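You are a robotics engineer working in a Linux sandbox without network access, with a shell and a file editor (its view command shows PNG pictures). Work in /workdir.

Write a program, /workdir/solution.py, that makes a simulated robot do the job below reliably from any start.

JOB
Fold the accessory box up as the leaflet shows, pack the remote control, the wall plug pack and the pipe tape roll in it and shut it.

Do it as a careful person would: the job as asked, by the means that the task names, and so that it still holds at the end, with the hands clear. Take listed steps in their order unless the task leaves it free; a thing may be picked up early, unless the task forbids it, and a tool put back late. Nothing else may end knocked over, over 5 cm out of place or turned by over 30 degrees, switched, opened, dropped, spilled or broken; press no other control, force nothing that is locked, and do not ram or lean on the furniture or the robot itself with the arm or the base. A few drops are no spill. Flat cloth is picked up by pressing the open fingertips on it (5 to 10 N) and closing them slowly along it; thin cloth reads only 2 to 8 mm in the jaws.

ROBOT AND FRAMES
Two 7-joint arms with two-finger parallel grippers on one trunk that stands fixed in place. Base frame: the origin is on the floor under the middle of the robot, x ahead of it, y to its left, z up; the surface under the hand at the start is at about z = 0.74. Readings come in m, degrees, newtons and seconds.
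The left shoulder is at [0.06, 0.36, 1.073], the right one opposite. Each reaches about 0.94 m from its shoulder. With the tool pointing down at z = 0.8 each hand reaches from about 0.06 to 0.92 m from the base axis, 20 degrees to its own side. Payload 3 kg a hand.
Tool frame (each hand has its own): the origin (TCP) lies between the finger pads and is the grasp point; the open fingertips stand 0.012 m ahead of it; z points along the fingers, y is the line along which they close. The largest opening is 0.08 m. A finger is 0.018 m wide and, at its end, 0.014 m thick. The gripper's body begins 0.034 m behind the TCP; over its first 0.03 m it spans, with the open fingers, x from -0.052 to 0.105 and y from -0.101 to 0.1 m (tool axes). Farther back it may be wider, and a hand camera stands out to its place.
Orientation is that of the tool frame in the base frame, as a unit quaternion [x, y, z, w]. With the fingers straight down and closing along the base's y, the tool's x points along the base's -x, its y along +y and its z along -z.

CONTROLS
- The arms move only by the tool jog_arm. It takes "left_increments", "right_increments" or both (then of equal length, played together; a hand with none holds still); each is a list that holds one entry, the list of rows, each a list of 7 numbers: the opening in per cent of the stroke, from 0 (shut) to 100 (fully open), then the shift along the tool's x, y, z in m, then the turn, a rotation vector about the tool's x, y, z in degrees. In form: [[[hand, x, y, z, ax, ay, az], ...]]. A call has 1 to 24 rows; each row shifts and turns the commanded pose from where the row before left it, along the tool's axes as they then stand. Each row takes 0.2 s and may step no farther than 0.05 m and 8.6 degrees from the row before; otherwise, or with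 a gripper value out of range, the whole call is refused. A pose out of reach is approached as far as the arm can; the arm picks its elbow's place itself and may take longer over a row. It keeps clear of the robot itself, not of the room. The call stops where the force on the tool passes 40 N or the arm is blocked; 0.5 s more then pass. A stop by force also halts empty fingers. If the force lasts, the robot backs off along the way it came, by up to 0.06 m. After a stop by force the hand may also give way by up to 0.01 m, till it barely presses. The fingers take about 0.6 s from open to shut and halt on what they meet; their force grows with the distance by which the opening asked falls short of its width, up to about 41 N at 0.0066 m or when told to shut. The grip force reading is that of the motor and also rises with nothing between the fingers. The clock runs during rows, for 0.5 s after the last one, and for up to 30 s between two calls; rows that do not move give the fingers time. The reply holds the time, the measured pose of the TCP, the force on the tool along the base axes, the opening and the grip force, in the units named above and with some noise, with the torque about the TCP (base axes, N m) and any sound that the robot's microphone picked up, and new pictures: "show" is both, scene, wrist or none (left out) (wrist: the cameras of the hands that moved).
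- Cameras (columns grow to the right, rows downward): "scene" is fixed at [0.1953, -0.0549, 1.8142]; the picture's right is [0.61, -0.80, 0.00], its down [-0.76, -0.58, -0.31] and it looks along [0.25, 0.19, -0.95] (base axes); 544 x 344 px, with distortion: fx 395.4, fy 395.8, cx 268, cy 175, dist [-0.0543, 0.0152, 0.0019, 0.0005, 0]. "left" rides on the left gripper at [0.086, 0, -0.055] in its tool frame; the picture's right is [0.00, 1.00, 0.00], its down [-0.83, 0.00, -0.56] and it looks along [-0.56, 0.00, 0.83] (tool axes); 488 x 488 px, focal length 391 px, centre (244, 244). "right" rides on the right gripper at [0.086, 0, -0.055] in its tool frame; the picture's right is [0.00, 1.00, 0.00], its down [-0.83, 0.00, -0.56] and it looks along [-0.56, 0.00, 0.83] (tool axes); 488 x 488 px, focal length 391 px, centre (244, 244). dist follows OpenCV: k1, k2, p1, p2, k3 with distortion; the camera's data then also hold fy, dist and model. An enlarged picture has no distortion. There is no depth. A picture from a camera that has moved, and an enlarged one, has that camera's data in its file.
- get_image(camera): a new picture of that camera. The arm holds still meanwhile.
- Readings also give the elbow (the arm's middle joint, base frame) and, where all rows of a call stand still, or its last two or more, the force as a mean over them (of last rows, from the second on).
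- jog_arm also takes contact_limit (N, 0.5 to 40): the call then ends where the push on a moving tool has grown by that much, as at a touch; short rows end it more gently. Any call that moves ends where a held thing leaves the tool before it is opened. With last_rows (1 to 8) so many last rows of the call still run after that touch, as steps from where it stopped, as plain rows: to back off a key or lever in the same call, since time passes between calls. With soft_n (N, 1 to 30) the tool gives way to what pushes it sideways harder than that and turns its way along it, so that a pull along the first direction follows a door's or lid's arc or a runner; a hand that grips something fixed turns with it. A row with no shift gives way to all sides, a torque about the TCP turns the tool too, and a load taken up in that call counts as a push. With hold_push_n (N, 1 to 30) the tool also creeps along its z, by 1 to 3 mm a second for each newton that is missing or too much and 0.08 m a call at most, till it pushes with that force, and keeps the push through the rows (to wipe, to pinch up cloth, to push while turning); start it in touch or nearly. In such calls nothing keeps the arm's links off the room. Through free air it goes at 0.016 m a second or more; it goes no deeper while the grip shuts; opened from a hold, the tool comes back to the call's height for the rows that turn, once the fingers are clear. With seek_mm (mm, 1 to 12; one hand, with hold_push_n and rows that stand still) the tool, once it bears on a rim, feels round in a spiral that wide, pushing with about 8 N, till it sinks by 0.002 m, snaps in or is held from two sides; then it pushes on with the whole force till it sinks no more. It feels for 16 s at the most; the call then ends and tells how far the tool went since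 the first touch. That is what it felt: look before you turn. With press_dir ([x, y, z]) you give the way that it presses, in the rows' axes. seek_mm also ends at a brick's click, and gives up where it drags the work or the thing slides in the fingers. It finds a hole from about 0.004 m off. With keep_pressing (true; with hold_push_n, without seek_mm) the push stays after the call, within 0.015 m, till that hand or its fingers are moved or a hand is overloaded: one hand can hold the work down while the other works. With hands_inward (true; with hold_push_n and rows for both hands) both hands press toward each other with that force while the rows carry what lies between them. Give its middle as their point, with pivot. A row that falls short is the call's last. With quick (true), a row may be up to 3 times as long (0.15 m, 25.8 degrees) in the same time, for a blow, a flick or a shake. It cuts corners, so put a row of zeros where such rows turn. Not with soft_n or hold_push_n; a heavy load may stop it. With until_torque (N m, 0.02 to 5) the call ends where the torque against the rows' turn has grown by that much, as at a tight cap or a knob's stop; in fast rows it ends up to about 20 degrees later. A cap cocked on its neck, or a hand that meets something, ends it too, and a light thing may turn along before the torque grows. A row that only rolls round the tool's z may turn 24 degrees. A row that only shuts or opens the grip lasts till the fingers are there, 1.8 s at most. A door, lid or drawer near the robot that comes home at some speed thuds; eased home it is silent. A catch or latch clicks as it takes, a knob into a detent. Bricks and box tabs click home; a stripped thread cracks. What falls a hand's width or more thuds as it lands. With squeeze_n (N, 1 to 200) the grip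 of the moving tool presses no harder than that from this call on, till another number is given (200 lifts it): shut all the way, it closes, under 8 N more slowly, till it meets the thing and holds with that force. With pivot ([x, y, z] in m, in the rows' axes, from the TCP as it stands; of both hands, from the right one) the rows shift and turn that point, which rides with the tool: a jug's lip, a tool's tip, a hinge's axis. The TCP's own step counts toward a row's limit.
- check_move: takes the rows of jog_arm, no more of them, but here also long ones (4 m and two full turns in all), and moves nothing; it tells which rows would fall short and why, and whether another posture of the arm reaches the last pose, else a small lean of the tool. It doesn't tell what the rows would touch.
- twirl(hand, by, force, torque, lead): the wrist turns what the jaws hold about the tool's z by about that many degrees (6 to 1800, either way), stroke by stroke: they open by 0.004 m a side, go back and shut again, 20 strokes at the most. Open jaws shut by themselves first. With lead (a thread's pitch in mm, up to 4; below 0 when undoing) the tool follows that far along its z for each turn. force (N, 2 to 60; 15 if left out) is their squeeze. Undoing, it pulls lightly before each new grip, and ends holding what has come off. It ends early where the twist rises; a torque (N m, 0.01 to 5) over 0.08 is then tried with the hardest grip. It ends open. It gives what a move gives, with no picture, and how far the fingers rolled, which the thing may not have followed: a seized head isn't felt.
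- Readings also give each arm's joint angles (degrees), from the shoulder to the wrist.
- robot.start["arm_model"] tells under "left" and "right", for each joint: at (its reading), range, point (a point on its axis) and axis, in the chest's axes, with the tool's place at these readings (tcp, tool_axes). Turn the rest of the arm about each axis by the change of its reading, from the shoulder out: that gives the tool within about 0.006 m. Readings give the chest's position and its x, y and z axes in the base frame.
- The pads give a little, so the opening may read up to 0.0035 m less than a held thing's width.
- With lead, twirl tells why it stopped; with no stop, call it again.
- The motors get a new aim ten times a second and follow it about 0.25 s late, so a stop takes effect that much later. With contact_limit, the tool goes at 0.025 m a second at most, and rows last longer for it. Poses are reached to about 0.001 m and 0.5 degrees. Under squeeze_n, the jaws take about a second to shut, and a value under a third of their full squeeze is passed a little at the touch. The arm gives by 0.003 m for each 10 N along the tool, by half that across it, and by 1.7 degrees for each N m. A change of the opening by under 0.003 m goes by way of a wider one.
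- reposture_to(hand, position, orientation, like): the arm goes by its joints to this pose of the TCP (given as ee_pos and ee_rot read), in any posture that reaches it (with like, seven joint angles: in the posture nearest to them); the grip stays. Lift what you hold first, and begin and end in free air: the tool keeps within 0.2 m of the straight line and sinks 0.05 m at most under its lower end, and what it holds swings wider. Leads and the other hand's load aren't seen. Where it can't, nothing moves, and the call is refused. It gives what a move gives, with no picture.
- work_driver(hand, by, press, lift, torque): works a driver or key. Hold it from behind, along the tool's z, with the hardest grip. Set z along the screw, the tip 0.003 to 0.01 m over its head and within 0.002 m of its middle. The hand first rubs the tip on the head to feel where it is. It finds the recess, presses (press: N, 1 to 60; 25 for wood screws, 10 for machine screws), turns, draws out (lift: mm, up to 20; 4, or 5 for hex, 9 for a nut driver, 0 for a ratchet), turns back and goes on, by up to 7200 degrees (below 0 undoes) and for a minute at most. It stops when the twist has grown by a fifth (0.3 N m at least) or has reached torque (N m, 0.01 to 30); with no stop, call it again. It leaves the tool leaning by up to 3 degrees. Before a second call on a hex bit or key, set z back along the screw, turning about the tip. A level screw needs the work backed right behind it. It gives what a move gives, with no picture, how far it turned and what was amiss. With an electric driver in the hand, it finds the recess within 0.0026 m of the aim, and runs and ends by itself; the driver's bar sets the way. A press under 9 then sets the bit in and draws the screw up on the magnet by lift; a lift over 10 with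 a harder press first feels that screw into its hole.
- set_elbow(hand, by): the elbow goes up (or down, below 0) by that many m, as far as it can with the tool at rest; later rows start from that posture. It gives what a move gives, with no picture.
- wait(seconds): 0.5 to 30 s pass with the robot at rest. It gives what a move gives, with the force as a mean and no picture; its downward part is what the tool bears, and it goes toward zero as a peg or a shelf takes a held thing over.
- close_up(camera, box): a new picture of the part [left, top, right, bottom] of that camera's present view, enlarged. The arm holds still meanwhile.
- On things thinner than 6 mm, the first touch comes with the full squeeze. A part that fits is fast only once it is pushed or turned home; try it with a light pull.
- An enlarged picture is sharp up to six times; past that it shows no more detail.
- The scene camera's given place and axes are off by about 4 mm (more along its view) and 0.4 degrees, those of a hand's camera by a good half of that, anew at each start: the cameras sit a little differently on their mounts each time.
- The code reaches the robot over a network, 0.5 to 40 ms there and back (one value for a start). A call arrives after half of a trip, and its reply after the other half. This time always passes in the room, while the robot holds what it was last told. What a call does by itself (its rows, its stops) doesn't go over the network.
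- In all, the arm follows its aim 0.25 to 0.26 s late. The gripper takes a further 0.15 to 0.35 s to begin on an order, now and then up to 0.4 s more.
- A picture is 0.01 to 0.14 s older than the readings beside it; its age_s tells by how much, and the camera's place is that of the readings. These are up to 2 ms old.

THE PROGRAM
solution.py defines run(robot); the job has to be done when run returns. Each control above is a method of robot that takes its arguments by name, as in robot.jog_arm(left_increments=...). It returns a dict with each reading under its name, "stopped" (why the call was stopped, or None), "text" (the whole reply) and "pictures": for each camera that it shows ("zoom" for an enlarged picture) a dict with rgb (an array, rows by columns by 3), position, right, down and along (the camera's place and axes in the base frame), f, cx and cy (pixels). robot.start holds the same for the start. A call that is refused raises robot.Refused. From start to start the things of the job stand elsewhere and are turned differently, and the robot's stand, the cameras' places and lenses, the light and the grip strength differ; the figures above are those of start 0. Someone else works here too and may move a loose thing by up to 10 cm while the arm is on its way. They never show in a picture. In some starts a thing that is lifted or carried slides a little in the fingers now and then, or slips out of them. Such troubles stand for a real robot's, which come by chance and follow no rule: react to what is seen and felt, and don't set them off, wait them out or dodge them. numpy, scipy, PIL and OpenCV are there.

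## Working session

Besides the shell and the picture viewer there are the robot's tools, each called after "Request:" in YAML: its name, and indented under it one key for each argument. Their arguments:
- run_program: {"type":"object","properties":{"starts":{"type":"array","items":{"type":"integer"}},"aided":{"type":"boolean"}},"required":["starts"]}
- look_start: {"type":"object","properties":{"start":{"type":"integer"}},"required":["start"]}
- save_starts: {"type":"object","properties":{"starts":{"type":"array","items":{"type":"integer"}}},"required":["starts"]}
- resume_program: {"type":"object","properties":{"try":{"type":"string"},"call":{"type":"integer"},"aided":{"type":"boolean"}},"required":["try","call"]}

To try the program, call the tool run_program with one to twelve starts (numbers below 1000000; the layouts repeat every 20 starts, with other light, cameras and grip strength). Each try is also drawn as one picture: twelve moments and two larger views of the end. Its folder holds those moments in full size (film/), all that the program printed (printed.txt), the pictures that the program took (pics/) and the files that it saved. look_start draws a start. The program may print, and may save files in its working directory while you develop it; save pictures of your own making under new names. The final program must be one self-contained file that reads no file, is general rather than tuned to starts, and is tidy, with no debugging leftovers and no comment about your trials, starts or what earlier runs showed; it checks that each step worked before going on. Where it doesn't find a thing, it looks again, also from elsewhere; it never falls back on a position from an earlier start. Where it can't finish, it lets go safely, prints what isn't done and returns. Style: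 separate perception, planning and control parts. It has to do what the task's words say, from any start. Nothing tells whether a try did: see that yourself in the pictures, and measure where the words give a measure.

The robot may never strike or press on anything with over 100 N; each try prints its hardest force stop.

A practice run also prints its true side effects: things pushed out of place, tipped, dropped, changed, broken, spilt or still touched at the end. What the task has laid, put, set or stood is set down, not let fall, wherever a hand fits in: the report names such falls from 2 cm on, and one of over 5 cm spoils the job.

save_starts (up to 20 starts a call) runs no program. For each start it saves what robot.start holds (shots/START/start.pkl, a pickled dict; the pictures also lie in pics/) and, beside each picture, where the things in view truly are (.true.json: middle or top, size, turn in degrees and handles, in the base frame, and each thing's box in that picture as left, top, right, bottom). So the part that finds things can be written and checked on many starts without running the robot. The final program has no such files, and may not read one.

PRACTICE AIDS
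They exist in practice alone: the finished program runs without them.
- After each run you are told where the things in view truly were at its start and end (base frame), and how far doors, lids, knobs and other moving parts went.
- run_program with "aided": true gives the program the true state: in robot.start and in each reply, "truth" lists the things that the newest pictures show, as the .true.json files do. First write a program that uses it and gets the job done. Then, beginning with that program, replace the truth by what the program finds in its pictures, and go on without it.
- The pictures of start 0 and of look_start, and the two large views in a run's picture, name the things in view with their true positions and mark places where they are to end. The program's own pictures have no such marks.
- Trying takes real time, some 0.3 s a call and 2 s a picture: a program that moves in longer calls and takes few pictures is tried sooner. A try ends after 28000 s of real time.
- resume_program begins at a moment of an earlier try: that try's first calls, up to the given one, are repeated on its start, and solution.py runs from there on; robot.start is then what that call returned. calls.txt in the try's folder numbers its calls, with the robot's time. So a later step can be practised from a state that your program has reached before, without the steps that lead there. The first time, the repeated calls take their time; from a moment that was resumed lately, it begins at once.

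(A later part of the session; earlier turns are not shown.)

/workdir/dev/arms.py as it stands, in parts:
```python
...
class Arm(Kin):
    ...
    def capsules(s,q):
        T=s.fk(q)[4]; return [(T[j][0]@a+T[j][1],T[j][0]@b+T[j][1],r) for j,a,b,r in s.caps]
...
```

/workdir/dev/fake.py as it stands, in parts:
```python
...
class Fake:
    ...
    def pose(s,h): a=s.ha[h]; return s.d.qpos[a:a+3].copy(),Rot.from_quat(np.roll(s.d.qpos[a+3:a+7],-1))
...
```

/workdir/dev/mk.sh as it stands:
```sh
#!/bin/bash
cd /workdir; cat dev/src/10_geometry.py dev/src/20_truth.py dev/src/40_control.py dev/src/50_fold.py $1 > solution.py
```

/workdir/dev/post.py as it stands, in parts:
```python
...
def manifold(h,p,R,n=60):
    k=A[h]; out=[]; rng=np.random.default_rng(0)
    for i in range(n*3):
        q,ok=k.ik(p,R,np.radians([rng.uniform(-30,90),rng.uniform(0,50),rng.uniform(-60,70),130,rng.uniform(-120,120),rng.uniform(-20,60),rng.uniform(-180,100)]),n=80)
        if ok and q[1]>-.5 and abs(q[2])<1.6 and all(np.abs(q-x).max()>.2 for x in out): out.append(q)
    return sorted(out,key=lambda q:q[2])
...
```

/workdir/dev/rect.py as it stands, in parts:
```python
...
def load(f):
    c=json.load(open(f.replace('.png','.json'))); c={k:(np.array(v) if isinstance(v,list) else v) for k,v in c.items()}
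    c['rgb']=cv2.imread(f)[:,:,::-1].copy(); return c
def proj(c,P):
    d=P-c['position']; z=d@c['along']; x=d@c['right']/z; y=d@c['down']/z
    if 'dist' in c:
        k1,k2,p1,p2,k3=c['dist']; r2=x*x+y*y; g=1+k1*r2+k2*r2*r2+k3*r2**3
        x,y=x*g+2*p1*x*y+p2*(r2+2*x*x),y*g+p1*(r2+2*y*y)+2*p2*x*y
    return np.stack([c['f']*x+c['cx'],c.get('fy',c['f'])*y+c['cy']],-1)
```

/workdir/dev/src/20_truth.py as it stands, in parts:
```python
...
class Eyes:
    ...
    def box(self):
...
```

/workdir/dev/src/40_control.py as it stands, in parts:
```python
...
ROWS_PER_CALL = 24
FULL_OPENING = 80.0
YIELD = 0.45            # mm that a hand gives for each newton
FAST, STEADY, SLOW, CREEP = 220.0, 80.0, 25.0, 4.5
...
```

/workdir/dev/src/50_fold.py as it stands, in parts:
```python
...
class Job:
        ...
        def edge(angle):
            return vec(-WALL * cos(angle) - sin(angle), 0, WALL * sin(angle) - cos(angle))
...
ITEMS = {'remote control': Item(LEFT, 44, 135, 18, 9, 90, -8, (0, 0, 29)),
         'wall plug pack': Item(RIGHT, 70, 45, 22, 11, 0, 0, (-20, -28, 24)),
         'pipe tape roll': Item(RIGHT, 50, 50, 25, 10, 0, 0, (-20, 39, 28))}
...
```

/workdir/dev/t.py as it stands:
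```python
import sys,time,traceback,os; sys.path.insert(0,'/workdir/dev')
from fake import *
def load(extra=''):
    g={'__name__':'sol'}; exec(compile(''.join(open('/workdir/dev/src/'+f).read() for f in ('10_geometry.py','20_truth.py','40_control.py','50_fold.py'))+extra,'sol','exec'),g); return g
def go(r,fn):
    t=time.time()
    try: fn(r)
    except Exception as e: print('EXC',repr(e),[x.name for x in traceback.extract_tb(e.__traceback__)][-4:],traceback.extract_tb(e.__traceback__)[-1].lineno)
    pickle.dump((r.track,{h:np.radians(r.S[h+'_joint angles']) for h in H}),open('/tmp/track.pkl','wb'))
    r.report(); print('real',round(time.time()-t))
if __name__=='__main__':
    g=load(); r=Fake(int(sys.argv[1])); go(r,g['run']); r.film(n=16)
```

View /workdir/runs/039_start1/film.png

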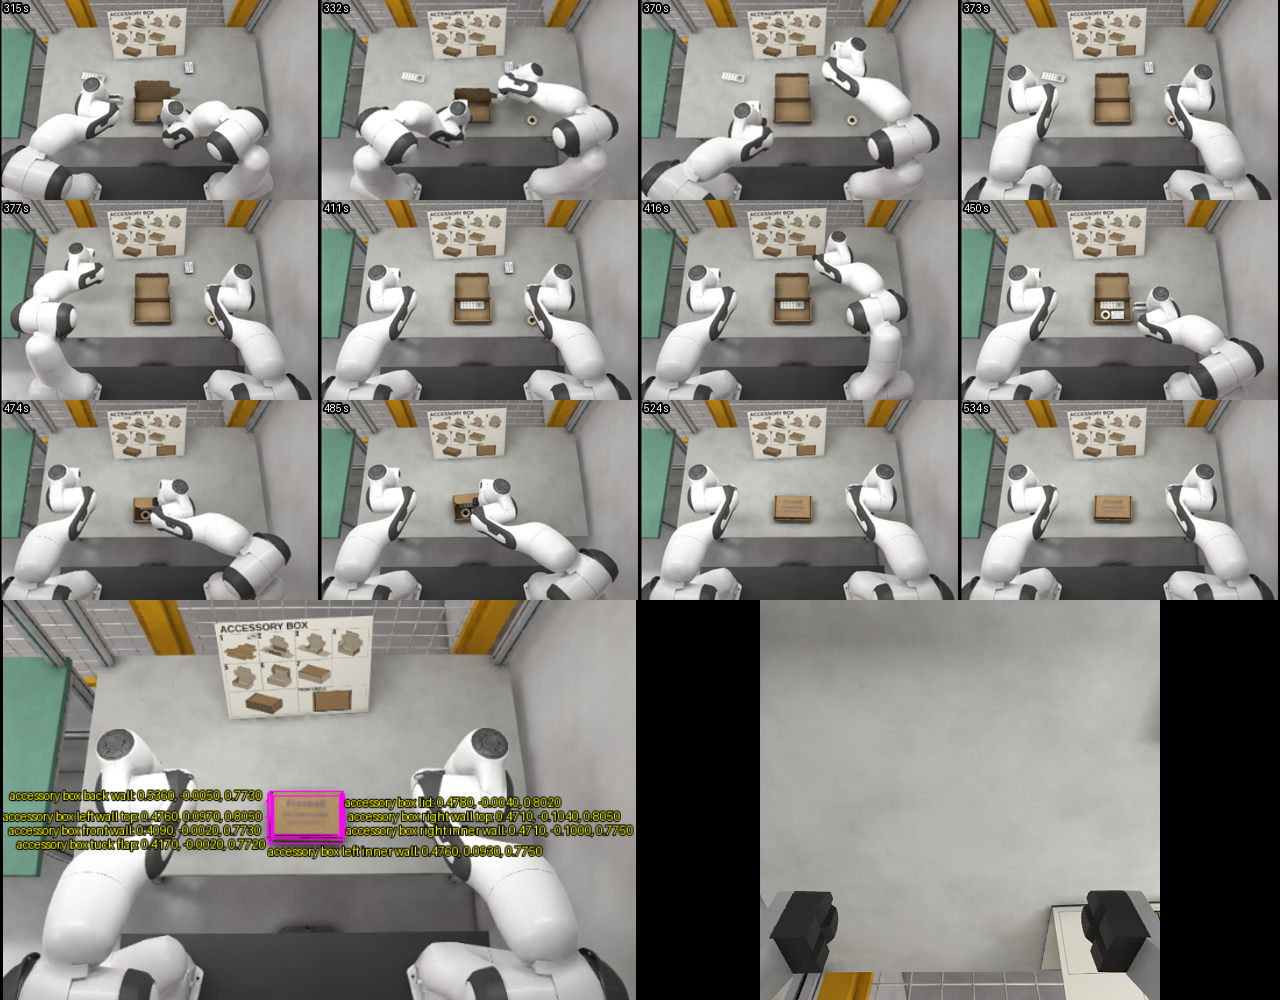

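```bash
cd /workdir; cp -r dev/src /workdir/dev/src_039
python dev/layouts.py 2>/dev/null | head -40; cat dev/layouts.py | head -30
```

```text
 0 c 0.394  0.073 th     2 | remo 0.37  0.46 uv  -13  390 y 127 | wall 0.42 -0.29 uv   10 -365 y  64 | pipe 0.55 -0.17 uv  145 -243 y 112 
 1 c 0.458 -0.015 th     3 | remo 0.67  0.35 uv  233  349 y 169 | wall 0.73 -0.22 uv  260 -216 y   1 | pipe 0.41 -0.33 uv  -66 -313 y 105 
 2 c 0.386  0.000 th    28 | remo 0.53  0.35 uv  292  243 y -32 | wall 0.49 -0.41 uv -100 -411 y -62 | pipe 0.60 -0.21 uv   92 -290 y-113 
 3 c 0.470  0.021 th     0 | remo 0.48  0.39 uv   10  370 y -99 | wall 0.73 -0.28 uv  256 -303 y-122 | pipe 0.50 -0.32 uv   33 -342 y  91 
 4 c 0.356  0.072 th    -3 | remo 0.49  0.43 uv  116  370 y   2 | wall 0.41 -0.25 uv   70 -316 y  77 | pipe 0.53 -0.16 uv  190 -222 y-155 
 5 c 0.447 -0.026 th    -1 | remo 0.37  0.35 uv  -87  378 y -74 | wall 0.59 -0.26 uv  144 -236 y 143 | pipe 0.49 -0.34 uv   46 -311 y  22 
 6 c 0.413 -0.012 th     8 | remo 0.50  0.35 uv  134  346 y  45 | wall 0.57 -0.33 uv  108 -336 y-175 | pipe 0.40 -0.37 uv  -66 -355 y-145 
 7 c 0.379 -0.050 th    25 | remo 0.60  0.31 uv  357  235 y -34 | wall 0.37 -0.40 uv -154 -313 y  35 | pipe 0.33 -0.28 uv -142 -192 y-143 
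 8 c 0.419 -0.009 th    13 | remo 0.56  0.23 uv  188  206 y  84 | wall 0.33 -0.37 uv -170 -334 y  11 | pipe 0.53 -0.33 uv   32 -334 y -32 
 9 c 0.358 -0.009 th    17 | remo 0.55  0.30 uv  277  236 y 169 | wall 0.41 -0.31 uv  -43 -305 y  60 | pipe 0.42 -0.43 uv  -62 -422 y 103 
10 c 0.432 -0.058 th    10 | remo 0.55  0.32 uv  183  354 y -83 | wall 0.63 -0.33 uv  152 -304 y -69 | pipe 0.49 -0.39 uv   -4 -332 y 104 
11 c 0.539  0.000 th   -19 | remo 0.59  0.27 uv  -35  274 y  70 | wall 0.43 -0.30 uv   -5 -316 y -86 | pipe 0.75 -0.24 uv  282 -160 y  87 
12 c 0.340  0.083 th    22 | remo 0.41  0.48 uv  212  343 y  -4 | wall 0.53 -0.22 uv   64 -351 y 147 | pipe 0.44 -0.41 uv  -94 -498 y-169 
13 c 0.491 -0.050 th   -16 | remo 0.49  0.40 uv -127  428 y  20 | wall 0.73 -0.30 uv  294 -172 y 158 | pipe 0.55 -0.34 uv  137 -267 y  45 
14 c 0.451 -0.011 th     1 | remo 0.66  0.21 uv  215  217 y -15 | wall 0.47 -0.37 uv   17 -357 y 123 | pipe 0.60 -0.33 uv  141 -318 y  29 
15 c 0.419 -0.085 th     8 | remo 0.45  0.40 uv  100  475 y 161 | wall 0.52 -0.47 uv   43 -394 y -43 | pipe 0.59 -0.32 uv  138 -253 y -72 
16 c 0.367 -0.085 th   -29 | remo 0.59  0.20 uv   58  352 y  72 | wall 0.57 -0.40 uv  330 -178 y-106 | pipe 0.32 -0.39 uv  106 -284 y 163 
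17 c 0.430 -0.092 th    16 | remo 0.34  0.29 uv   19  393 y 178 | wall 0.36 -0.44 uv -161 -314 y  10 | pipe 0.41 -0.34 uv  -86 -233 y  91 
18 c 0.469 -0.015 th    -8 | remo 0.50  0.34 uv  -22  360 y 107 | wall 0.57 -0.29 uv  140 -259 y -22 | pipe 0.72 -0.22 uv  279 -172 y-123 
19 c 0.360 -0.066 th    28 | remo 0.48  0.38 uv  317  341 y  45 | wall 0.35 -0.38 uv -159 -274 y 142 | pipe 0.68 -0.31 uv  168 -367 y  24 
import json,glob,numpy as np,cv2
def lay(n):
    T={}
    for f in glob.glob(f'/workdir/shots/{n}/pics/*.true.json'):
        for t in json.load(open(f))['things']: T[t['name']]=t
    return T
if __name__=='__main__':
    for n in range(20):
        T=lay(n); b=T['accessory box']; th=b['yaw']+90; c=np.array(b['centre'][:2]); a=np.radians(th); B=np.array([[np.cos(a),-np.sin(a)],[np.sin(a),np.cos(a)]])
        s=f'{n:2d} c {c[0]:.3f} {c[1]:6.3f} th {th:5.0f} '
        for k in ('remote control','wall plug pack','pipe tape roll'):
            if k in T:
                p=np.array(T[k]['centre'][:2]); q=B.T@(p-c)*1e3; s+=f'| {k[:4]} {p[0]:.2f} {p[1]:5.2f} uv {q[0]:4.0f} {q[1]:4.0f} y{T[k]["yaw"]:4.0f} '
            else: s+='| ? '
        print(s)
```

```bash
cd /workdir/dev; cat rect.py; python - <<'E'
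import pickle
for n in (0,1,2,3,7):
    S=pickle.load(open(f'/workdir/shots/{n}/start.pkl','rb'))
    for k,p in S['pictures'].items(): print(n,k,{a:(b.shape if a=='rgb' else b) for a,b in p.items() if a not in('right','down','along')})
print(S.keys())
E
```

```text
import json,cv2,numpy as np
def load(f):
    c=json.load(open(f.replace('.png','.json'))); c={k:(np.array(v) if isinstance(v,list) else v) for k,v in c.items()}
    c['rgb']=cv2.imread(f)[:,:,::-1].copy(); return c
def proj(c,P):
    d=P-c['position']; z=d@c['along']; x=d@c['right']/z; y=d@c['down']/z
    if 'dist' in c:
        k1,k2,p1,p2,k3=c['dist']; r2=x*x+y*y; g=1+k1*r2+k2*r2*r2+k3*r2**3
        x,y=x*g+2*p1*x*y+p2*(r2+2*x*x),y*g+p1*(r2+2*y*y)+2*p2*x*y
    return np.stack([c['f']*x+c['cx'],c.get('fy',c['f'])*y+c['cy']],-1)
0 scene {'position': array([ 0.1953, -0.0549,  1.8142]), 'f': 395.4, 'cx': 268.0, 'cy': 175.0, 'fy': 395.8, 'dist': array([-0.0543,  0.0152,  0.0019,  0.0005,  0.    ]), 'model': 'radial', 'age_s': 0.079, 'rgb': (344, 544, 3)}
0 right {'position': array([ 0.4885, -0.1637,  1.0477]), 'f': 391.2, 'cx': 244.0, 'cy': 244.0, 'age_s': 0.089, 'rgb': (488, 488, 3)}
0 left {'position': array([0.4795, 0.2752, 1.0955]), 'f': 391.2, 'cx': 244.0, 'cy': 244.0, 'age_s': 0.071, 'rgb': (488, 488, 3)}
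1 scene {'position': array([ 0.0919, -0.0122,  2.1566]), 'f': 442.3, 'cx': 268.0, 'cy': 175.0, 'fy': 442.8, 'dist': array([-0.0543,  0.0152,  0.0019,  0.0005,  0.    ]), 'model': 'radial', 'age_s': 0.037, 'rgb': (344, 544, 3)}
1 right {'position': array([ 0.4168, -0.2725,  1.1035]), 'f': 391.2, 'cx': 244.0, 'cy': 244.0, 'age_s': 0.04, 'rgb': (488, 488, 3)}
1 left {'position': array([0.5338, 0.1857, 1.0482]), 'f': 391.2, 'cx': 244.0, 'cy': 244.0, 'age_s': 0.022, 'rgb': (488, 488, 3)}
2 scene {'position': array([ 9.3100e-02, -1.1000e-03,  1.7795e+00]), 'f': 442.3, 'cx': 268.0, 'cy': 175.0, 'fy': 442.8, 'dist': array([-0.0543,  0.0152,  0.0019,  0.0005,  0.    ]), 'model': 'radial', 'age_s': 0.098, 'rgb': (344, 544, 3)}
2 right {'position': array([ 0.4123, -0.321 ,  1.0628]), 'f': 391.2, 'cx': 244.0, 'cy': 244.0, 'age_s': 0.101, 'rgb': (488, 488, 3)}
2 left {'position': array([0.49  , 0.2155, 1.1195]), 'f': 391.2, 'cx': 244.0, 'cy': 244.0, 'age_s': 0.098, 'rgb': (488, 488, 3)}
3 scene {'position': array([-0.2027,  1.1887,  1.8921]), 'f': 442.3, 'cx': 268.0, 'cy': 175.0, 'fy': 442.8, 'dist': array([-0.0543,  0.0152,  0.0019,  0.0005,  0.    ]), 'model': 'radial', 'age_s': 0.098, 'rgb': (344, 544, 3)}
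3 right {'position': array([ 0.4424, -0.2411,  1.0549]), 'f': 391.2, 'cx': 244.0, 'cy': 244.0, 'age_s': 0.1, 'rgb': (488, 488, 3)}
3 left {'position': array([0.4006, 0.1871, 1.0353]), 'f': 391.2, 'cx': 244.0, 'cy': 244.0, 'age_s': 0.086, 'rgb': (488, 488, 3)}
7 scene {'position': array([ 0.0625, -0.1361,  1.7642]), 'f': 425.8, 'cx': 268.0, 'cy': 175.0, 'fy': 426.3, 'dist': array([-0.0543,  0.0152,  0.0019,  0.0005,  0.    ]), 'model': 'radial', 'age_s': 0.087, 'rgb': (344, 544, 3)}
7 right {'position': array([ 0.3935, -0.3708,  1.1074]), 'f': 391.2, 'cx': 244.0, 'cy': 244.0, 'age_s': 0.023, 'rgb': (488, 488, 3)}
7 left {'position': array([0.4155, 0.1162, 1.104 ]), 'f': 391.2, 'cx': 244.0, 'cy': 244.0, 'age_s': 0.051, 'rgb': (488, 488, 3)}
dict_keys(['stopped', 'text', 'time', 'left_ee_pos', 'left_ee_rot', 'left_ft_force', 'left_moment', 'left_gripper_width', 'left_grip_force', 'left_joint angles', 'left_elbow', 'right_ee_pos', 'right_ee_rot', 'right_ft_force', 'right_moment', 'right_gripper_width', 'right_grip_force', 'right_joint angles', 'right_elbow', 'chest position', 'chest axes', 'pictures', 'arm_model'])
```

```bash
cd /workdir/dev; python - <<'E'
import pickle,numpy as np,cv2
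from rect import proj
from layouts import lay
X,Y=np.meshgrid(np.arange(1.15,0.1,-0.004),np.arange(0.72,-0.72,-0.004),indexing='ij'); P=np.stack([X,Y,X*0+.74],-1)
I=[]
for n in range(20):
    S=pickle.load(open(f'/workdir/shots/{n}/start.pkl','rb')); c=S['pictures']['scene']; uv=proj(c,P).astype(np.float32)
    im=cv2.remap(c['rgb'][:,:,::-1].copy(),uv[...,0],uv[...,1],cv2.INTER_LINEAR)
    for x in (.2,.3,.4,.6,.7,.8,.9):
        r=int((1.15-x)/.004); cv2.line(im,(0,r),(25,r),(0,0,255)); cv2.line(im,(172,r),(188,r),(0,0,255)); cv2.putText(im,str(x),(26,r+4),0,.35,(0,0,255))
    cv2.putText(im,f'{n}',(300,20),0,.7,(255,0,0),2); I.append(im)
cv2.imwrite('/workdir/pics/m.png',np.vstack([np.hstack(I[i:i+5]) for i in range(0,20,5)]))
E
```

```text
(no output)
```

View /workdir/pics/m.png

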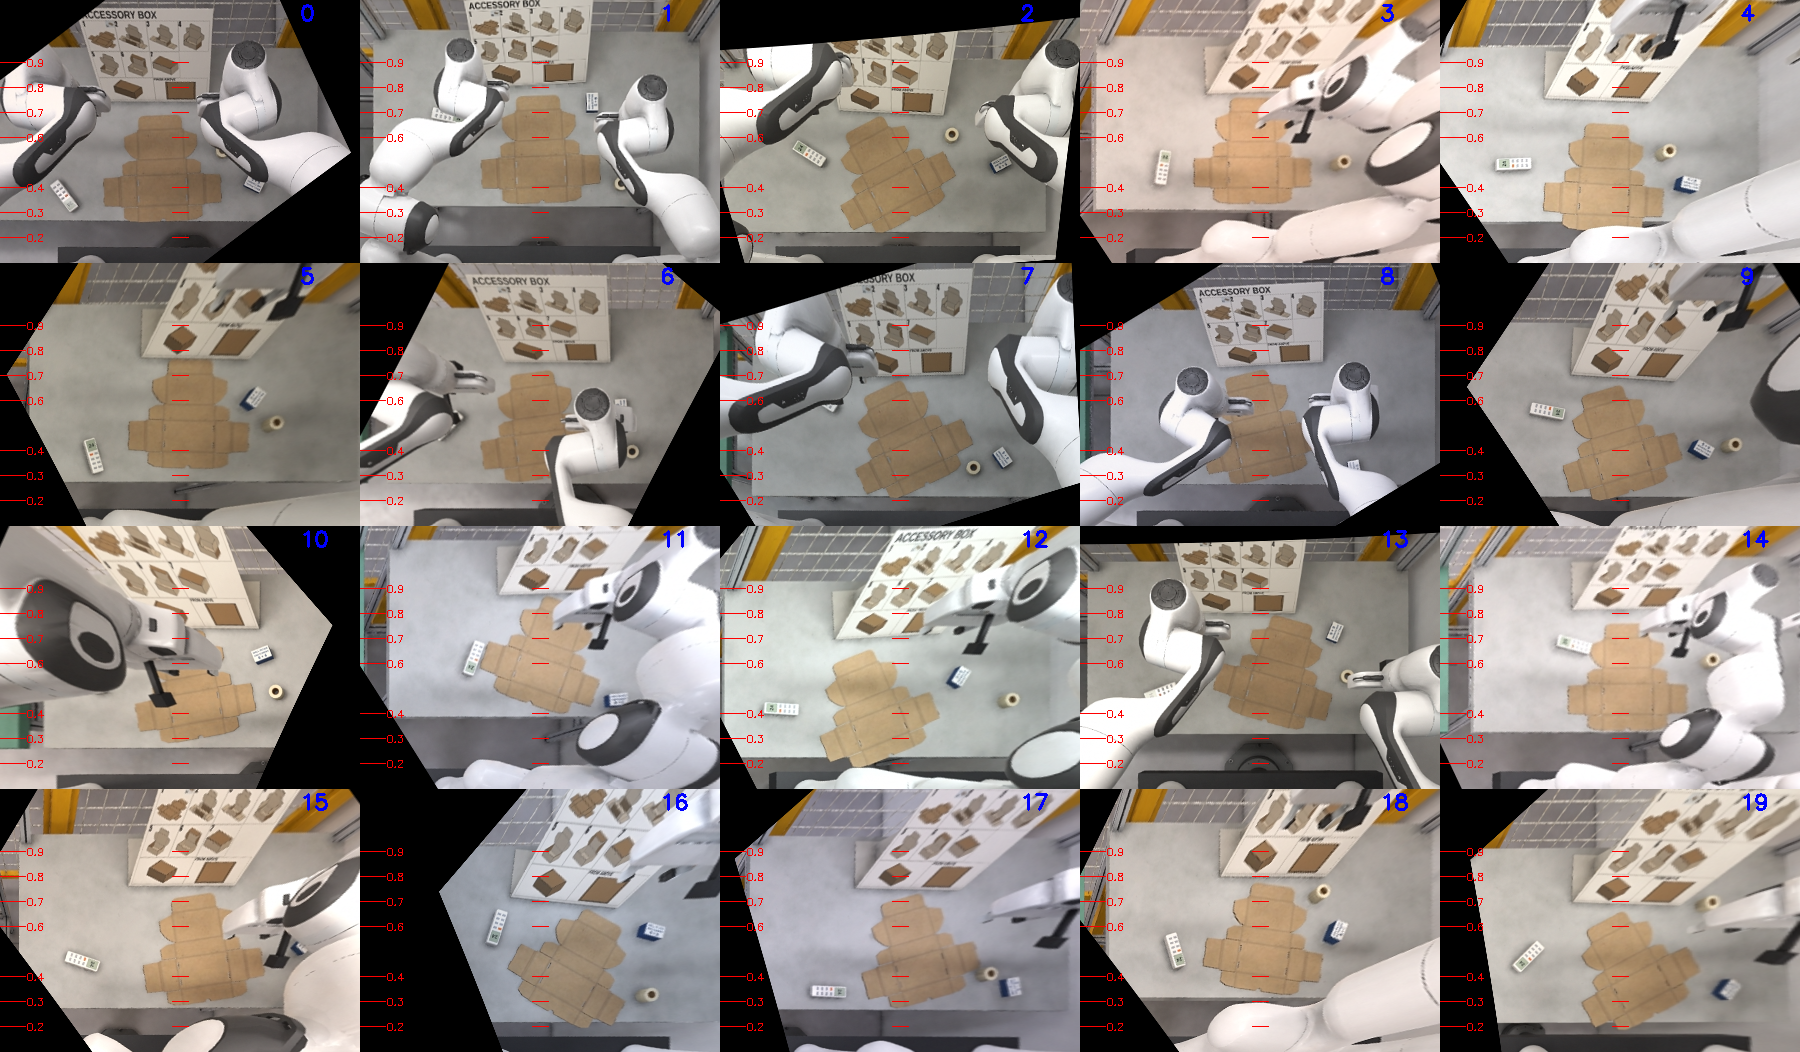

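```bash
cd /workdir/dev; cat kin.py | head -40; python - <<'E'
import sys; sys.path.insert(0,'/workdir/dev')
from t import *
from post import manifold,A
g=load()
print(np.degrees(A['right'].lim).round().tolist())
for n in range(20):
    T=lay(n); print([T[k]['size'] for k in ITEMS if k in T], end=' ') if n<6 else None
print()
for x,y,w,spin in ((.32,-.39,15,0),(.32,-.39,90,0),(.26,-.36,15,0),(.26,-.36,90,0)):
    P=g['Frame']((x,y,.74),0).pose((0,0,w),g['attitude'](-1,spin))
    print(x,y,w)
    for q in manifold('right',P.position,P.axes,20):
        k=A['right']; mg=np.degrees(np.minimum(q-k.lim[:,0],k.lim[:,1]-q)); C=k.capsules(q)
        print('  ',np.degrees(q).round().astype(int).tolist(),round(mg.min()),'elbow',((C[3][0]+C[3][1])/2).round(2))
E
```

```text
import numpy as np, pickle
from scipy.spatial.transform import Rotation as Rot
S0=pickle.load(open('/workdir/shots/0/start.pkl','rb'))
def rod(a,t):
    K=np.array([[0,-a[2],a[1]],[a[2],0,-a[0]],[-a[1],a[0],0]]); return np.eye(3)+np.sin(t)*K+(1-np.cos(t))*K@K
class Kin:
    def __init__(s,hand,start=S0):
        m=start['arm_model'][hand]; o=np.array([0,0,1.073])
        s.at=np.radians(m['at']); s.lim=np.radians(m['range']); s.pt=np.array(m['point'])+o; s.ax=np.array(m['axis']); s.ax/=np.linalg.norm(s.ax,axis=1)[:,None]
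        s.tcp=np.array(m['tcp'])+o; s.R0=Rot.from_matrix(np.array(m['tool_axes']).T).as_matrix()
    def fk(s,q):
        R=np.eye(3); t=np.zeros(3); P=[];Z=[];T=[]
        for i in range(7):
            P.append(R@s.pt[i]+t); Z.append(R@s.ax[i])
            Ri=rod(s.ax[i],q[i]-s.at[i]); t=t+R@(s.pt[i]-Ri@s.pt[i]); R=R@Ri; T.append((R,t))
        return R@s.tcp+t,R@s.R0,np.array(P),np.array(Z),T
    def relax(s,q,rate=.05):
        pp,RR,P,Z,_=s.fk(q); J=np.vstack([np.cross(Z,pp-P).T,0.3*Z.T]); n=np.linalg.svd(J)[2][-1]
        g=-(q-np.radians([20,15,10,130,0,30,0]))*[1,.2,1,0,.3,0,.05]
        return q+n*np.clip(rate*4*(n@g),-rate,rate)
    def ik(s,p,R,q0,margin=np.radians(3),n=60,pull=0.0):
        q=np.array(q0,float); lo,hi=s.lim[:,0]+margin,s.lim[:,1]-margin
        for it in range(n):
            pp,RR,P,Z,_=s.fk(q); e=np.r_[p-pp,0.3*Rot.from_matrix(R@RR.T).as_rotvec()]
            if np.linalg.norm(e)<2e-4: return q,True
            J=np.vstack([np.cross(Z,pp-P).T,0.3*Z.T]); free=np.ones(7,bool)
            for k in range(3):
                Jf=J*free; dq=Jf.T@np.linalg.solve(Jf@Jf.T+1e-4*np.eye(6),e)
                bad=((q<=lo)&(dq<0))|((q>=hi)&(dq>0))
                if not bad.any(): break
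                free&=~bad
            dq*=min(1,0.3/max(1e-9,abs(dq).max())); q=np.clip(q+dq,lo,hi)
        return q,False
if __name__=='__main__':
    np.set_printoptions(precision=3,suppress=True,linewidth=200)
    k=Kin('right')
    for q in ([30.9,21.6,6.9,154.7,-32.4,4.5,67.0],[20.4,72.4,11.8,28.2,2.0,111.3,24.4],[0,0,0,0,0,0,0]):
        p,R,P,Z,_=k.fk(np.radians(q)); print(p); 
    print(P,Z,R)
    k=Kin('left'); p,R,P,Z,_=k.fk(np.zeros(7)); print(p,P,Z,R)
[[-164.0, 164.0], [-99.0, 99.0], [-164.0, 164.0], [6.0, 174.0], [-164.0, 164.0], [-33.0, 179.0], [-209.0, 119.0]]
[[0.044, 0.135, 0.018], [0.07, 0.045, 0.022], [0.052, 0.049, 0.025]] [[0.044, 0.135, 0.018], [0.07, 0.045, 0.022], [0.052, 0.049, 0.025]] [[0.044, 0.135, 0.018], [0.07, 0.045, 0.022], [0.052, 0.049, 0.025]] [[0.044, 0.135, 0.018], [0.07, 0.045, 0.022], [0.052, 0.049, 0.025]] [[0.044, 0.135, 0.018], [0.07, 0.045, 0.022], [0.052, 0.049, 0.025]] [[0.044, 0.135, 0.018], [0.07, 0.045, 0.022], [0.052, 0.049, 0.025]] 
0.32 -0.39 15
   [87, 38, -64, 166, 98, 34, -71] 8 elbow [ 0.15 -0.14  1.3 ]
   [31, 27, -52, 162, -92, -21, 75] 12 elbow [ 0.26 -0.32  1.33]
   [64, 22, -46, 165, 93, 16, -74] 9 elbow [ 0.19 -0.23  1.35]
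   [51, 18, -35, 165, 92, 10, -74] 9 elbow [ 0.2  -0.26  1.35]
   [8, 21, -29, 156, -119, -12, 100] 18 elbow [ 0.24 -0.38  1.34]
   [5, 15, -27, 170, -61, -8, 40] 4 elbow [ 0.21 -0.38  1.36]
   [39, 16, -24, 165, 90, 6, -75] 9 elbow [ 0.21 -0.29  1.36]
   [-13, 15, -12, 166, -84, -3, 59] 8 elbow [ 0.21 -0.41  1.36]
   [26, 15, -12, 165, 89, 3, -74] 9 elbow [ 0.21 -0.31  1.36]
   [-12, 22, 12, 149, 156, -11, -157] 8 elbow [ 0.25 -0.38  1.34]
   [-41, 15, 14, 165, -89, 4, 61] 9 elbow [ 0.19 -0.45  1.36]
   [-8, 15, 19, 166, 81, -5, -70] 8 elbow [ 0.22 -0.35  1.36]
   [-17, 21, 23, 152, 134, -11, -130] 22 elbow [ 0.25 -0.38  1.34]
   [-18, 15, 26, 170, 62, -7, -54] 4 elbow [ 0.22 -0.37  1.36]
   [-27, 21, 36, 159, 105, -13, -98] 15 elbow [ 0.24 -0.4   1.34]
   [-52, 32, 58, 162, 89, -27, -87] 6 elbow [ 0.24 -0.48  1.32]
0.32 -0.39 90
   [59, 24, -79, 156, -128, -30, 113] 3 elbow [ 0.2  -0.28  1.36]
   [-44, 11, 44, 150, 161, -23, -163] 3 elbow [ 0.18 -0.4   1.37]
   [-72, 24, 79, 156, 128, -30, -127] 3 elbow [ 0.18 -0.47  1.36]
0.26 -0.36 15
   [67, 17, -39, 171, 112, 11, -82] 3 elbow [ 0.17 -0.24  1.36]
   [41, 14, -16, 168, 118, 4, -93] 6 elbow [ 0.19 -0.28  1.36]
   [23, 14, -2, 166, 126, 1, -105] 8 elbow [ 0.21 -0.3   1.36]
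   [-21, 15, 0, 166, -128, 0, 107] 8 elbow [ 0.21 -0.42  1.36]
   [4, 17, 6, 159, 157, -4, -148] 7 elbow [ 0.23 -0.34  1.35]
   [11, 16, 6, 163, 139, -2, -123] 11 elbow [ 0.22 -0.32  1.36]
0.26 -0.36 90
   [79, 6, -86, 162, -161, -19, -205] 3 elbow [ 0.15 -0.34  1.39]
   [97, -21, -80, 168, 126, -26, -112] 6 elbow [ 0.15 -0.45  1.37]
   [-96, -19, 80, 167, -130, -25, 116] 3 elbow [ 0.15 -0.28  1.38]
   [-81, 8, 91, 162, 154, -20, -146] 10 elbow [ 0.15 -0.39  1.39]
```

```bash
cd /workdir/dev; cat > src/10_geometry.py <<'E'
"""Folds a roll-end mailer box from its blank, packs three accessories in it and shuts it.

Plans are written in the box frame, in millimetres and degrees: the origin lies on the table under the
middle of the box's base, u runs toward the lid, v to the left and w up. A slope is an angle from the u axis
toward the w axis. Poses in the robot's base frame are in metres.
"""
from collections import namedtuple

import cv2
import numpy as np
from scipy.optimize import least_squares
from scipy.spatial.transform import Rotation

# ======================================================================================================
# Geometry
# ======================================================================================================

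LEFT, RIGHT = 1, -1
HAND = {LEFT: 'left', RIGHT: 'right'}
TIP_AHEAD = 0.012
FULL_OPENING = 80.0

Pose = namedtuple('Pose', 'position axes opening')      # of the TCP, in the base frame
Aim = namedtuple('Aim', 'tip axes opening', defaults=(None,))       # of the fingertips, in a Frame


class Failed(Exception):
    """A step could not be done."""


def vec(*values):
    return np.array(values, float)


def turn(axis, degrees):
    return Rotation.from_euler(axis, degrees, degrees=True).as_matrix()


def sin(degrees):
    return np.sin(np.radians(degrees))


def cos(degrees):
    return np.cos(np.radians(degrees))


def wrap(degrees, period=360.0):
    return (degrees + period / 2) % period - period / 2


def heading(slope):
    return vec(cos(slope), 0, sin(slope))


def steps(first, last, step):
    """Evenly spaced values after first, up to and including last."""
    count = max(1, int(np.ceil(abs(last - first) / step)))
    return np.linspace(first, last, count + 1)[1:]


class Frame:
    """A level frame on the table."""

    def __init__(self, origin, yaw=0.0):
        self.origin = np.array(origin, float)
        self.yaw = float(yaw)
        self.axes = turn('z', yaw)

    def to_world(self, points):
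        return self.origin + np.asarray(points, float) @ self.axes.T / 1000

    def to_local(self, points):
        return (np.asarray(points, float) - self.origin) @ self.axes * 1000

    def shifted(self, u=0.0, v=0.0, w=0.0, yaw=0.0):
        return Frame(self.to_world((u, v, w)), self.yaw + yaw)

    def distance(self, other):
        return float(np.linalg.norm(self.to_local(other.origin)[:2]))

    def pose(self, aim):
        axes = self.axes @ aim.axes
        return Pose(self.to_world(aim.tip) - TIP_AHEAD * axes[:, 2], axes, aim.opening)


# ======================================================================================================
# The things of the job
# ======================================================================================================

HALF_DEPTH, HALF_WIDTH, WALL = 61.5, 103.3, 62.0
LID, TUCK = 120.5, 56.5
EAR_CREASE, WING_CREASE = 100.3, 92.5
CARD = 3.0
MID_CARD = CARD / 2

Panel = namedtuple('Panel', 'parent hinge axis outline')
Item = namedtuple('Item', 'width length height')

REMOTE, PLUGS, TAPE = 'remote control', 'wall plug pack', 'pipe tape roll'
ITEMS = {REMOTE: Item(44, 135, 18), PLUGS: Item(70, 45, 22), TAPE: Item(50, 50, 25)}


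def blank_panels():
    """The panels as they lie in the flat blank, each after the one that it is creased to."""
    def oblong(u0, u1, v0, v1):
        return [(u0, v0), (u1, v0), (u1, v1), (u0, v1)]

    def panel(parent, hinge, axis, outline, scale=(1, 1)):
        outline = np.array(outline, float) * scale
        return Panel(parent, vec(*hinge, MID_CARD), vec(*axis, 0), np.c_[outline, np.full(len(outline), MID_CARD)])
    panels = {
        'base': panel(None, (0, 0), (0, 1), oblong(-HALF_DEPTH, HALF_DEPTH, -HALF_WIDTH, HALF_WIDTH)),
        'front wall': panel('base', (-HALF_DEPTH, 0), (0, 1), oblong(-123.5, -HALF_DEPTH, -100.5, 100.5)),
        'back wall': panel('base', (HALF_DEPTH, 0), (0, -1), oblong(HALF_DEPTH, 124, -100.5, 100.5)),
        'lid': panel('back wall', (124, 0), (0, -1), oblong(124, 244.5, -WING_CREASE, WING_CREASE)),
        'tuck': panel('lid', (244.5, 0), (0, -1), [(244.5, -87), (283, -87), (296, -80), (301, -66),
                                                   (301, 66), (296, 80), (283, 87), (244.5, 87)])}
    ear = [(64.5, 100.5), (122, 100.5), (120, 132), (106, 157), (67, 157), (64.5, 154)]
    wing = [(128, 92.5), (140, 118), (158, 135), (178, 146), (219, 146), (238, 92.5)]
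    for side, name in HAND.items():
        for part, parent, crease, outline, ahead in (
                ('front ear', 'front wall', EAR_CREASE, ear, -1),
                ('back ear', 'back wall', EAR_CREASE, ear, 1),
                ('wing', 'lid', WING_CREASE, wing, 1),
                ('outer wall', 'base', HALF_WIDTH, oblong(-62.5, 62.5, HALF_WIDTH, 166.5), 1),
                ('wall top', f'{name} outer wall', 166.5, oblong(-58.5, 58.5, 166.5, 172.5), 1),
                ('inner wall', f'{name} wall top', 172.5, [(-58.5, 172.5), (58.5, 172.5), (56, 234), (-56, 234)], 1)):
            panels[f'{name} {part}'] = panel(parent, (0, side * crease), (side, 0), outline, (ahead, side))
    return panels


PANELS = blank_panels()
BLANK_CORNERS = np.vstack([panel.outline for panel in PANELS.values()])


E
cat > src/30_plan.py <<'E'
# ======================================================================================================
# Planning
# ======================================================================================================

HOLD_AT, HOLD_INSIDE_WING = 70.0, 48.0      # how far from the middle a hand holds the front wall
LIFT_AT = 30.0
LID_UP, LID_WIDE = 85.0, 35.0               # slopes of the lid
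OPEN_CREASE = vec(66.9, 0, 63.3)            # the lid's crease while the back wall leans out
SHUT_CREASE = vec(61.5, 0, 63.5)

# Joint angles near which each kind of work begins; the two arms are mirror images.
PINNING_POSTURE = (15, 20, 10, 120, 40, 60, 90)
HOLDING_POSTURE = (5, -10, 25, 160, 23, 28, -80)
NEAR_POSTURE = (22, -13, 8, 162, 4, 30, 26)
SIDEWAYS_POSTURE = (-31, 33, 39, 126, 24, 27, -115)
RAISING_POSTURE = (-22, -8, 30, 160, 58, 38, -133)

Packing = namedtuple('Packing', 'bite spin lean tip')
PACKING = {REMOTE: Packing(9, 90, -8, (0, 0, 29)),
           PLUGS: Packing(11, 0, 0, (-20, -28, 24)),
           TAPE: Packing(10, 0, 0, (-20, 39, 28))}


def upright_posture(spin):
    return [20, 15, 10, 135, -5, 30, 40 - spin]


def attitude(side, spin=0.0, out=0.0, away=0.0, swing=0.0):
    """Tool axes of a hand that points down with its camera toward the robot, then is turned.

    spin rolls the camera toward the hand's own side, out leans the wrist to that side, away leans it away
    from the robot, and swing turns the leaning hand about the vertical in the same sense as spin.
    """
    return (turn('z', -side * swing) @ turn('y', away) @ turn('x', -side * out) @ turn('z', -side * spin)
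            @ np.diag([-1.0, 1.0, -1.0]))


def moved(aim, u=0.0, v=0.0, w=0.0):
    return aim._replace(tip=np.asarray(aim.tip, float) + (u, v, w))


def lookout(side):
    """A hand high beside the box, its camera facing the box."""
    return Aim((10, side * 230, 320), attitude(side, spin=90), FULL_OPENING)


def overview(side, v=240.0):
    """A hand high over the near edge of the table, its camera facing ahead."""
    return Aim((-90, side * v, 370), attitude(side, away=8), FULL_OPENING)


def work_place(blank):
    """Where the box is folded: ahead of the chest, and within the depth of table that the blank covers."""
    depths = blank.to_world(BLANK_CORNERS)[:, 0]
    ahead = max(np.clip(depths.max() - 0.215, 0.44, 0.46), depths.min() + 0.075)
    return Frame((ahead, 0, blank.origin[2]))


# -- front and back wall -------------------------------------------------------------------------------

def front_edge(angle):
    """The lower corner of the front wall's free edge."""
    return vec(-HALF_DEPTH - WALL * cos(angle) - sin(angle), 0, MID_CARD + WALL * sin(angle) - cos(angle))


def before_front_wall(side, angle):
    """A shut hand that pushes the front wall up."""
    if angle <= 75:
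        return Aim((-HALF_DEPTH - WALL * cos(angle) - 10.5, side * LIFT_AT, WALL * sin(angle) - 14),
                   attitude(side, away=2))
    tip = (-HALF_DEPTH - 48 * cos(angle) - 10.5, side * (LIFT_AT + np.interp(angle, (95, 120), (0, 12))),
           MID_CARD + 48 * sin(angle) + np.interp(angle, (75, 110), (0, 4)))
    return Aim(tip, attitude(side, out=np.interp(angle, (75, 110), (0, 14)), away=np.interp(angle, (75, 120), (0, -8))))


def holding(side, at, lean=0.0, crease=vec(-HALF_DEPTH, 0, MID_CARD)):
    """A hand that has the front wall in its jaws, the wall leaning away from the robot."""
    out = np.interp(at, (HOLD_INSIDE_WING, HOLD_AT), (2, 7))
    return Aim(crease + 28 * heading(90 - lean) + (0, side * at, 0), attitude(side, spin=90, out=out, away=lean))


def swung(side, at, angle, short=0.0, drawn=0.0):
    """The holding hand has swung the base up about the back wall's crease, which was drawn nearer."""
    crease = vec(HALF_DEPTH - drawn, 0, MID_CARD) + (2 * HALF_DEPTH - short) * heading(180 - angle)
    return holding(side, at, np.interp(angle, (90, 120, 130), (0, 30, 35)), crease)


def tipped_back(point, pitch):
    """Where a point of the box is when the box is tipped back about the back wall's crease."""
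    pivot = vec(HALF_DEPTH, 0, MID_CARD)
    return pivot + turn('y', pitch) @ (point - pivot)


def tipping(side, at, pitch):
    return holding(side, at, pitch, tipped_back(vec(-HALF_DEPTH, 0, MID_CARD), pitch))


# -- ears and wings ------------------------------------------------------------------------------------

def peg(side, place, axes):
    """An open hand that has the tip of its inner finger at the place."""
    return Aim(np.asarray(place, float) + side * 47 * axes[:, 1], axes, FULL_OPENING)


def at_front_ear(side, angle):
    off = 9 * abs(cos(angle)) + 7 * abs(sin(angle)) + MID_CARD
    return peg(side, (-HALF_DEPTH + 40 * sin(angle) - off * cos(angle),
                      side * (EAR_CREASE + 40 * cos(angle) + off * sin(angle)), 36), attitude(side))


def at_back_ear(side, angle, slope):
    """An open hand that folds an ear of the back wall, which stands at the slope."""
    def blend(*values):
        return np.interp(angle, (-20, 10, 45, 75, 105, 135), values)
    axes = attitude(side, spin=blend(97, 78, 50, 22, 0, -3), out=blend(31, 28, 24, 19, 5, 0),
                    away=blend(0, -5, -11, -10, -10, -5))
    radius, off = blend(42, 40, 41, 44, 44, 41), blend(14, 15, 15, 13, 12, 11)
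    place = (vec(HALF_DEPTH, side * (EAR_CREASE + radius * cos(angle) + off * sin(angle)), 0)
             + blend(35, 32, 31, 32, 32, 35) * heading(slope)
             + (radius * sin(angle) - off * cos(angle)) * heading(slope + 90))
    return peg(side, place, axes)


def wing_pitch(angle):
    """How far the box is tipped back while a wing is folded, so that the hand need not lean."""
    return np.interp(angle, (45, 105, 135), (0, 10, 12))


def at_wing(side, angle):
    """An open hand that folds a wing, touching it low so that the lid itself hardly bends."""
    def blend(*values):
        return np.interp(angle, (-20, 10, 45, 75, 105, 135, 165, 180), values)
    axes = attitude(side, spin=blend(97, 70, 45, 24, 2, -4, -6, -6), out=blend(33, 28, 24, 20, 11, 2, 0, 0),
                    away=blend(2, 0, -2, -6, -9, -8, -8, -6))
    slope = LID_UP - wing_pitch(angle) + blend(0, 3, 3, 0, -3, -9, -15, -21)
    radius, off = 42, blend(24, 22, 17, 17, 16, 15, 12, 12)
    place = (tipped_back(OPEN_CREASE, wing_pitch(angle)) + 57 * heading(slope)
             + (radius * sin(angle) - off * cos(angle)) * heading(slope + 90)
             + (0, side * (WING_CREASE + radius * cos(angle) + off * sin(angle)), 0))
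    return peg(side, place, axes)


# -- side walls ----------------------------------------------------------------------------------------

def beside_box(side, u, v, w):
    return Aim((u, side * v, w), attitude(side, spin=90, out=28), 0)


def under_side_flap(side, angle, reach=132.5):
    """A shut hand that bears the side flap's edge without sliding along it."""
    def blend(*values):
        return np.interp(angle, (45, 60, 72, 85), values)
    tip = (blend(-47, -40, -20, 0), side * (HALF_WIDTH + reach * cos(angle) + blend(2, -2, 9, 22.5)),
           MID_CARD + reach * sin(angle) - blend(13.5, 23, 33, 34))
    return Aim(tip, attitude(side, spin=blend(90, 90, 48, 0), out=blend(28, 28, 22, 15)), 0)


def behind_wing(side, slope, v=126.0):
    """A shut hand that pushes back wall and lid forward by a wing that is still flat."""
    return beside_box(side, HALF_DEPTH + 138 * cos(slope) + 28, v, 138 * sin(slope))


def straddling(side, v, w, opening, lean):
    """A hand astride a side wall, the lower edge of its inner pad at v and w."""
    axes = attitude(side, out=lean)
    return Aim(vec(0, side * v, w) + side * opening / 2 * axes[:, 1], axes, opening)


# -- lid -----------------------------------------------------------------------------------------------

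def on_tuck(side, lid, tuck, reach=24.0):
    """A hand that has the tuck flap between its jaws; lid and tuck are their slopes."""
    tip = OPEN_CREASE + LID * heading(lid) + reach * heading(tuck) + (0, side * 45, 0)
    return Aim(tip, attitude(side, spin=90, out=15, away=90 - tuck))


def hooking(side, edge, opening):
    """An open hand, its jaws along u, that has the lower edge of its far pad at the given place."""
    return Aim(edge + (-opening / 2, side * 35, 0), attitude(side, spin=90, out=15), opening)


def behind_tuck(side, slope, opening=50.0):
    """The far finger leads the lid to the slope by the outside of the tuck flap."""
    tuck = slope + np.interp(slope, (40, 88), (56, 64))
    crease = OPEN_CREASE - (np.interp(slope, (40, 65), (0, 4)), 0, 0)
    lever = np.interp(slope, (88, 115), (24, 28))
    rolled = 14 * max(0.0, sin(tuck - 180))
    return hooking(side, crease + LID * heading(slope) + lever * heading(tuck) + (3 + rolled) * heading(tuck - 90), opening)


def claw(side, gape, lean=40.0):
    """An open hand with one finger on the lid, which gapes by that angle, and one behind the back wall."""
    slope = 180 - gape
    behind = np.interp(gape, (24, 34, 45), (2, 1.5, 11))
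    reach = min(80.0, (FULL_OPENING * cos(lean) - behind) / cos(min(gape, 60)))
    near = SHUT_CREASE + reach * heading(slope) + (MID_CARD + 14 * max(0.0, sin(gape - lean))) * heading(slope - 90)
    return Aim(near + FULL_OPENING / 2 * heading(-lean) + (0, side * 35, 0),
               attitude(side, spin=90, out=10, away=lean), FULL_OPENING)


def before_tuck(side, gape, bend, off=0.0):
    """A shut hand that bends the tuck flap from outside while the claw backs the box."""
    slope = 180 - gape + bend
    axes = attitude(side, out=15, away=-13)
    touch = (SHUT_CREASE + (6, side * 15, 0) + LID * heading(180 - gape) + 34 * heading(slope)
             + (MID_CARD + off) * heading(slope - 90))
    return Aim(touch + 9 * axes[:, 0] - side * 14 * axes[:, 1], axes, 0)


# -- accessories ---------------------------------------------------------------------------------------

Grasp = namedtuple('Grasp', 'side spin lean width')


def grasp_axes(grasp):
    """Leaning about the line along which the jaws close keeps their pads upright."""
    return attitude(grasp.side, grasp.spin) @ turn('y', grasp.lean)


def footprint(name, spot):
    """Points round an accessory that lies at the spot."""
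    item = ITEMS[name]
    return spot.to_world([(u * item.width / 2, v * item.length / 2, 0) for u in (-1, 0, 1) for v in (-1, 0, 1)])


def in_the_way(name, spot, blank, place):
    """Whether an accessory lies where the side flaps or the hands will pass."""
    points = footprint(name, spot)
    for share in np.linspace(0, 1, 12):
        frame = Frame(blank.origin + share * (place.origin - blank.origin), (1 - share) * blank.yaw)
        u, v, _ = frame.to_local(points).T
        if np.any((u > -100) & (u < 95) & (abs(v) < 252)):
            return True
    u, v, _ = place.to_local(points).T
    return bool(np.any((u > -110) & (u < 130) & (abs(v) < 275) | (u < 300) & (abs(v) < 175)))


def parking_spot(spot, others, place):
    """The nearest free spot far out on the accessory's own side of the table."""
    side = LEFT if spot.origin[1] > 0 else RIGHT
    spots = [Frame(place.to_world((u, side * v, 0)), spot.yaw) for u in range(30, 220, 20) for v in (400, 440, 480)]
    return min(spots, key=lambda free: free.distance(spot)
               + sum(10 * max(0.0, 150 - free.distance(other)) for other in others))


def grasps(name, spot, for_packing):
    """The grasps that suit an accessory, the preferred ones first."""
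    item, side = ITEMS[name], LEFT if spot.origin[1] > 0 else RIGHT

    def spin(yaw, middle):
        return middle + wrap(side * (90 - yaw) - middle, 180)
    if name == TAPE:
        ways = [(0, item.width)]
    else:
        ways = [(spin(spot.yaw, 0.85 * PACKING[name].spin), item.width)]
    if name == PLUGS and not for_packing:
        ways.insert(0, (spin(spot.yaw + 90, 0), item.length))
    return [Grasp(side, way, lean, width) for lean in ((0,) if for_packing else (0, -15, 15, -30, 30))
            for way, width in ways]


def crowding(grasp, spot, shoulder, far_limit):
    """By how many mm a grasp brings the wrist too near its shoulder or the hand beyond the free table."""
    axes = grasp_axes(grasp)
    wrist = spot.origin - 0.22 * axes[:, 2]
    cramped = 0.325 - np.linalg.norm((wrist - shoulder)[:2])
    body = spot.origin[0] - 0.046 * axes[0, 2] + 0.1 * abs(axes[0, 1]) + 0.02 * abs(axes[0, 0])
    return 1000 * max(0.0, cramped, body - far_limit - 0.02)


E
python - <<'E'
p='src/40_control.py'; s=open(p).read()
s=s.replace("FULL_OPENING = 80.0\n","")
open(p,'w').write(s)
E
grep -n "left_elbow\|right_elbow" /workdir/runs/039_start1/calls.txt | head -2; python - <<'E'
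import pickle
S=pickle.load(open('/workdir/shots/0/start.pkl','rb')); print(S['arm_model']['left']); print(S['text'][:1500])
E
```

```text
{'at': [4.53, -4.18, 4.94, 128.2, 0.43, 55.96, 9.2], 'range': [[-164.0, 164.0], [-99.0, 99.0], [-164.0, 164.0], [6.0, 174.0], [-164.0, 164.0], [-33.0, 179.0], [-209.0, 119.0]], 'point': [[0.06, 0.36, 0.0], [0.06, 0.36, 0.0], [0.0371, 0.3618, 0.3152], [0.1182, 0.3483, 0.3211], [0.4778, 0.2893, 0.1746], [0.4778, 0.2893, 0.1746], [0.5647, 0.2752, 0.0676]], 'axis': [[0.0, 0.0, -1.0], [0.0789, 0.9969, 0.0], [0.0726, -0.0057, -0.9973], [0.1642, 0.9864, 0.0063], [-0.818, 0.1327, 0.5597], [0.1601, 0.9871, 0.0001], [-0.0001, 0.0, 1.0]], 'slides': [False, False, False, False, False, False, False], 'tcp': [0.5647, 0.2752, -0.0324], 'tool_axes': [[-1.0, 0.0001, -0.0001], [0.0001, 1.0, 0.0], [0.0001, 0.0, -1.0]]}
time: 0.0
left_ee_pos: [0.5647, 0.2749, 1.0406]
left_ee_rot: [0.0, 1.0, 0.0, 0.0]
left_ft_force: [0.7, -0.4, -0.3]
left_moment: [0.02, -0.02, 0.02]
left_gripper_width: 0.0799
left_grip_force: 0.0
left_joint angles: [4.5, -4.2, 4.9, 128.2, 0.4, 56.0, 9.2]
left_elbow: [0.1181, 0.3469, 1.3927]
right_ee_pos: [0.5742, -0.1636, 0.9934]
right_ee_rot: [0.0, 1.0, 0.0, 0.0]
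right_ft_force: [0.5, 1.6, -0.8]
right_moment: [-0.02, 0.05, -0.01]
right_gripper_width: 0.0805
right_grip_force: 0.0
right_joint angles: [15.3, 5.6, 5.7, 123.6, -0.7, 50.8, 21.4]
right_elbow: [0.1673, -0.3194, 1.3817]
chest position: [0.0, -0.0001, 1.073]
chest axes: [[1.0, -0.0002, 0.0], [0.0002, 1.0, 0.0], [0.0, 0.0, 1.0]]
```

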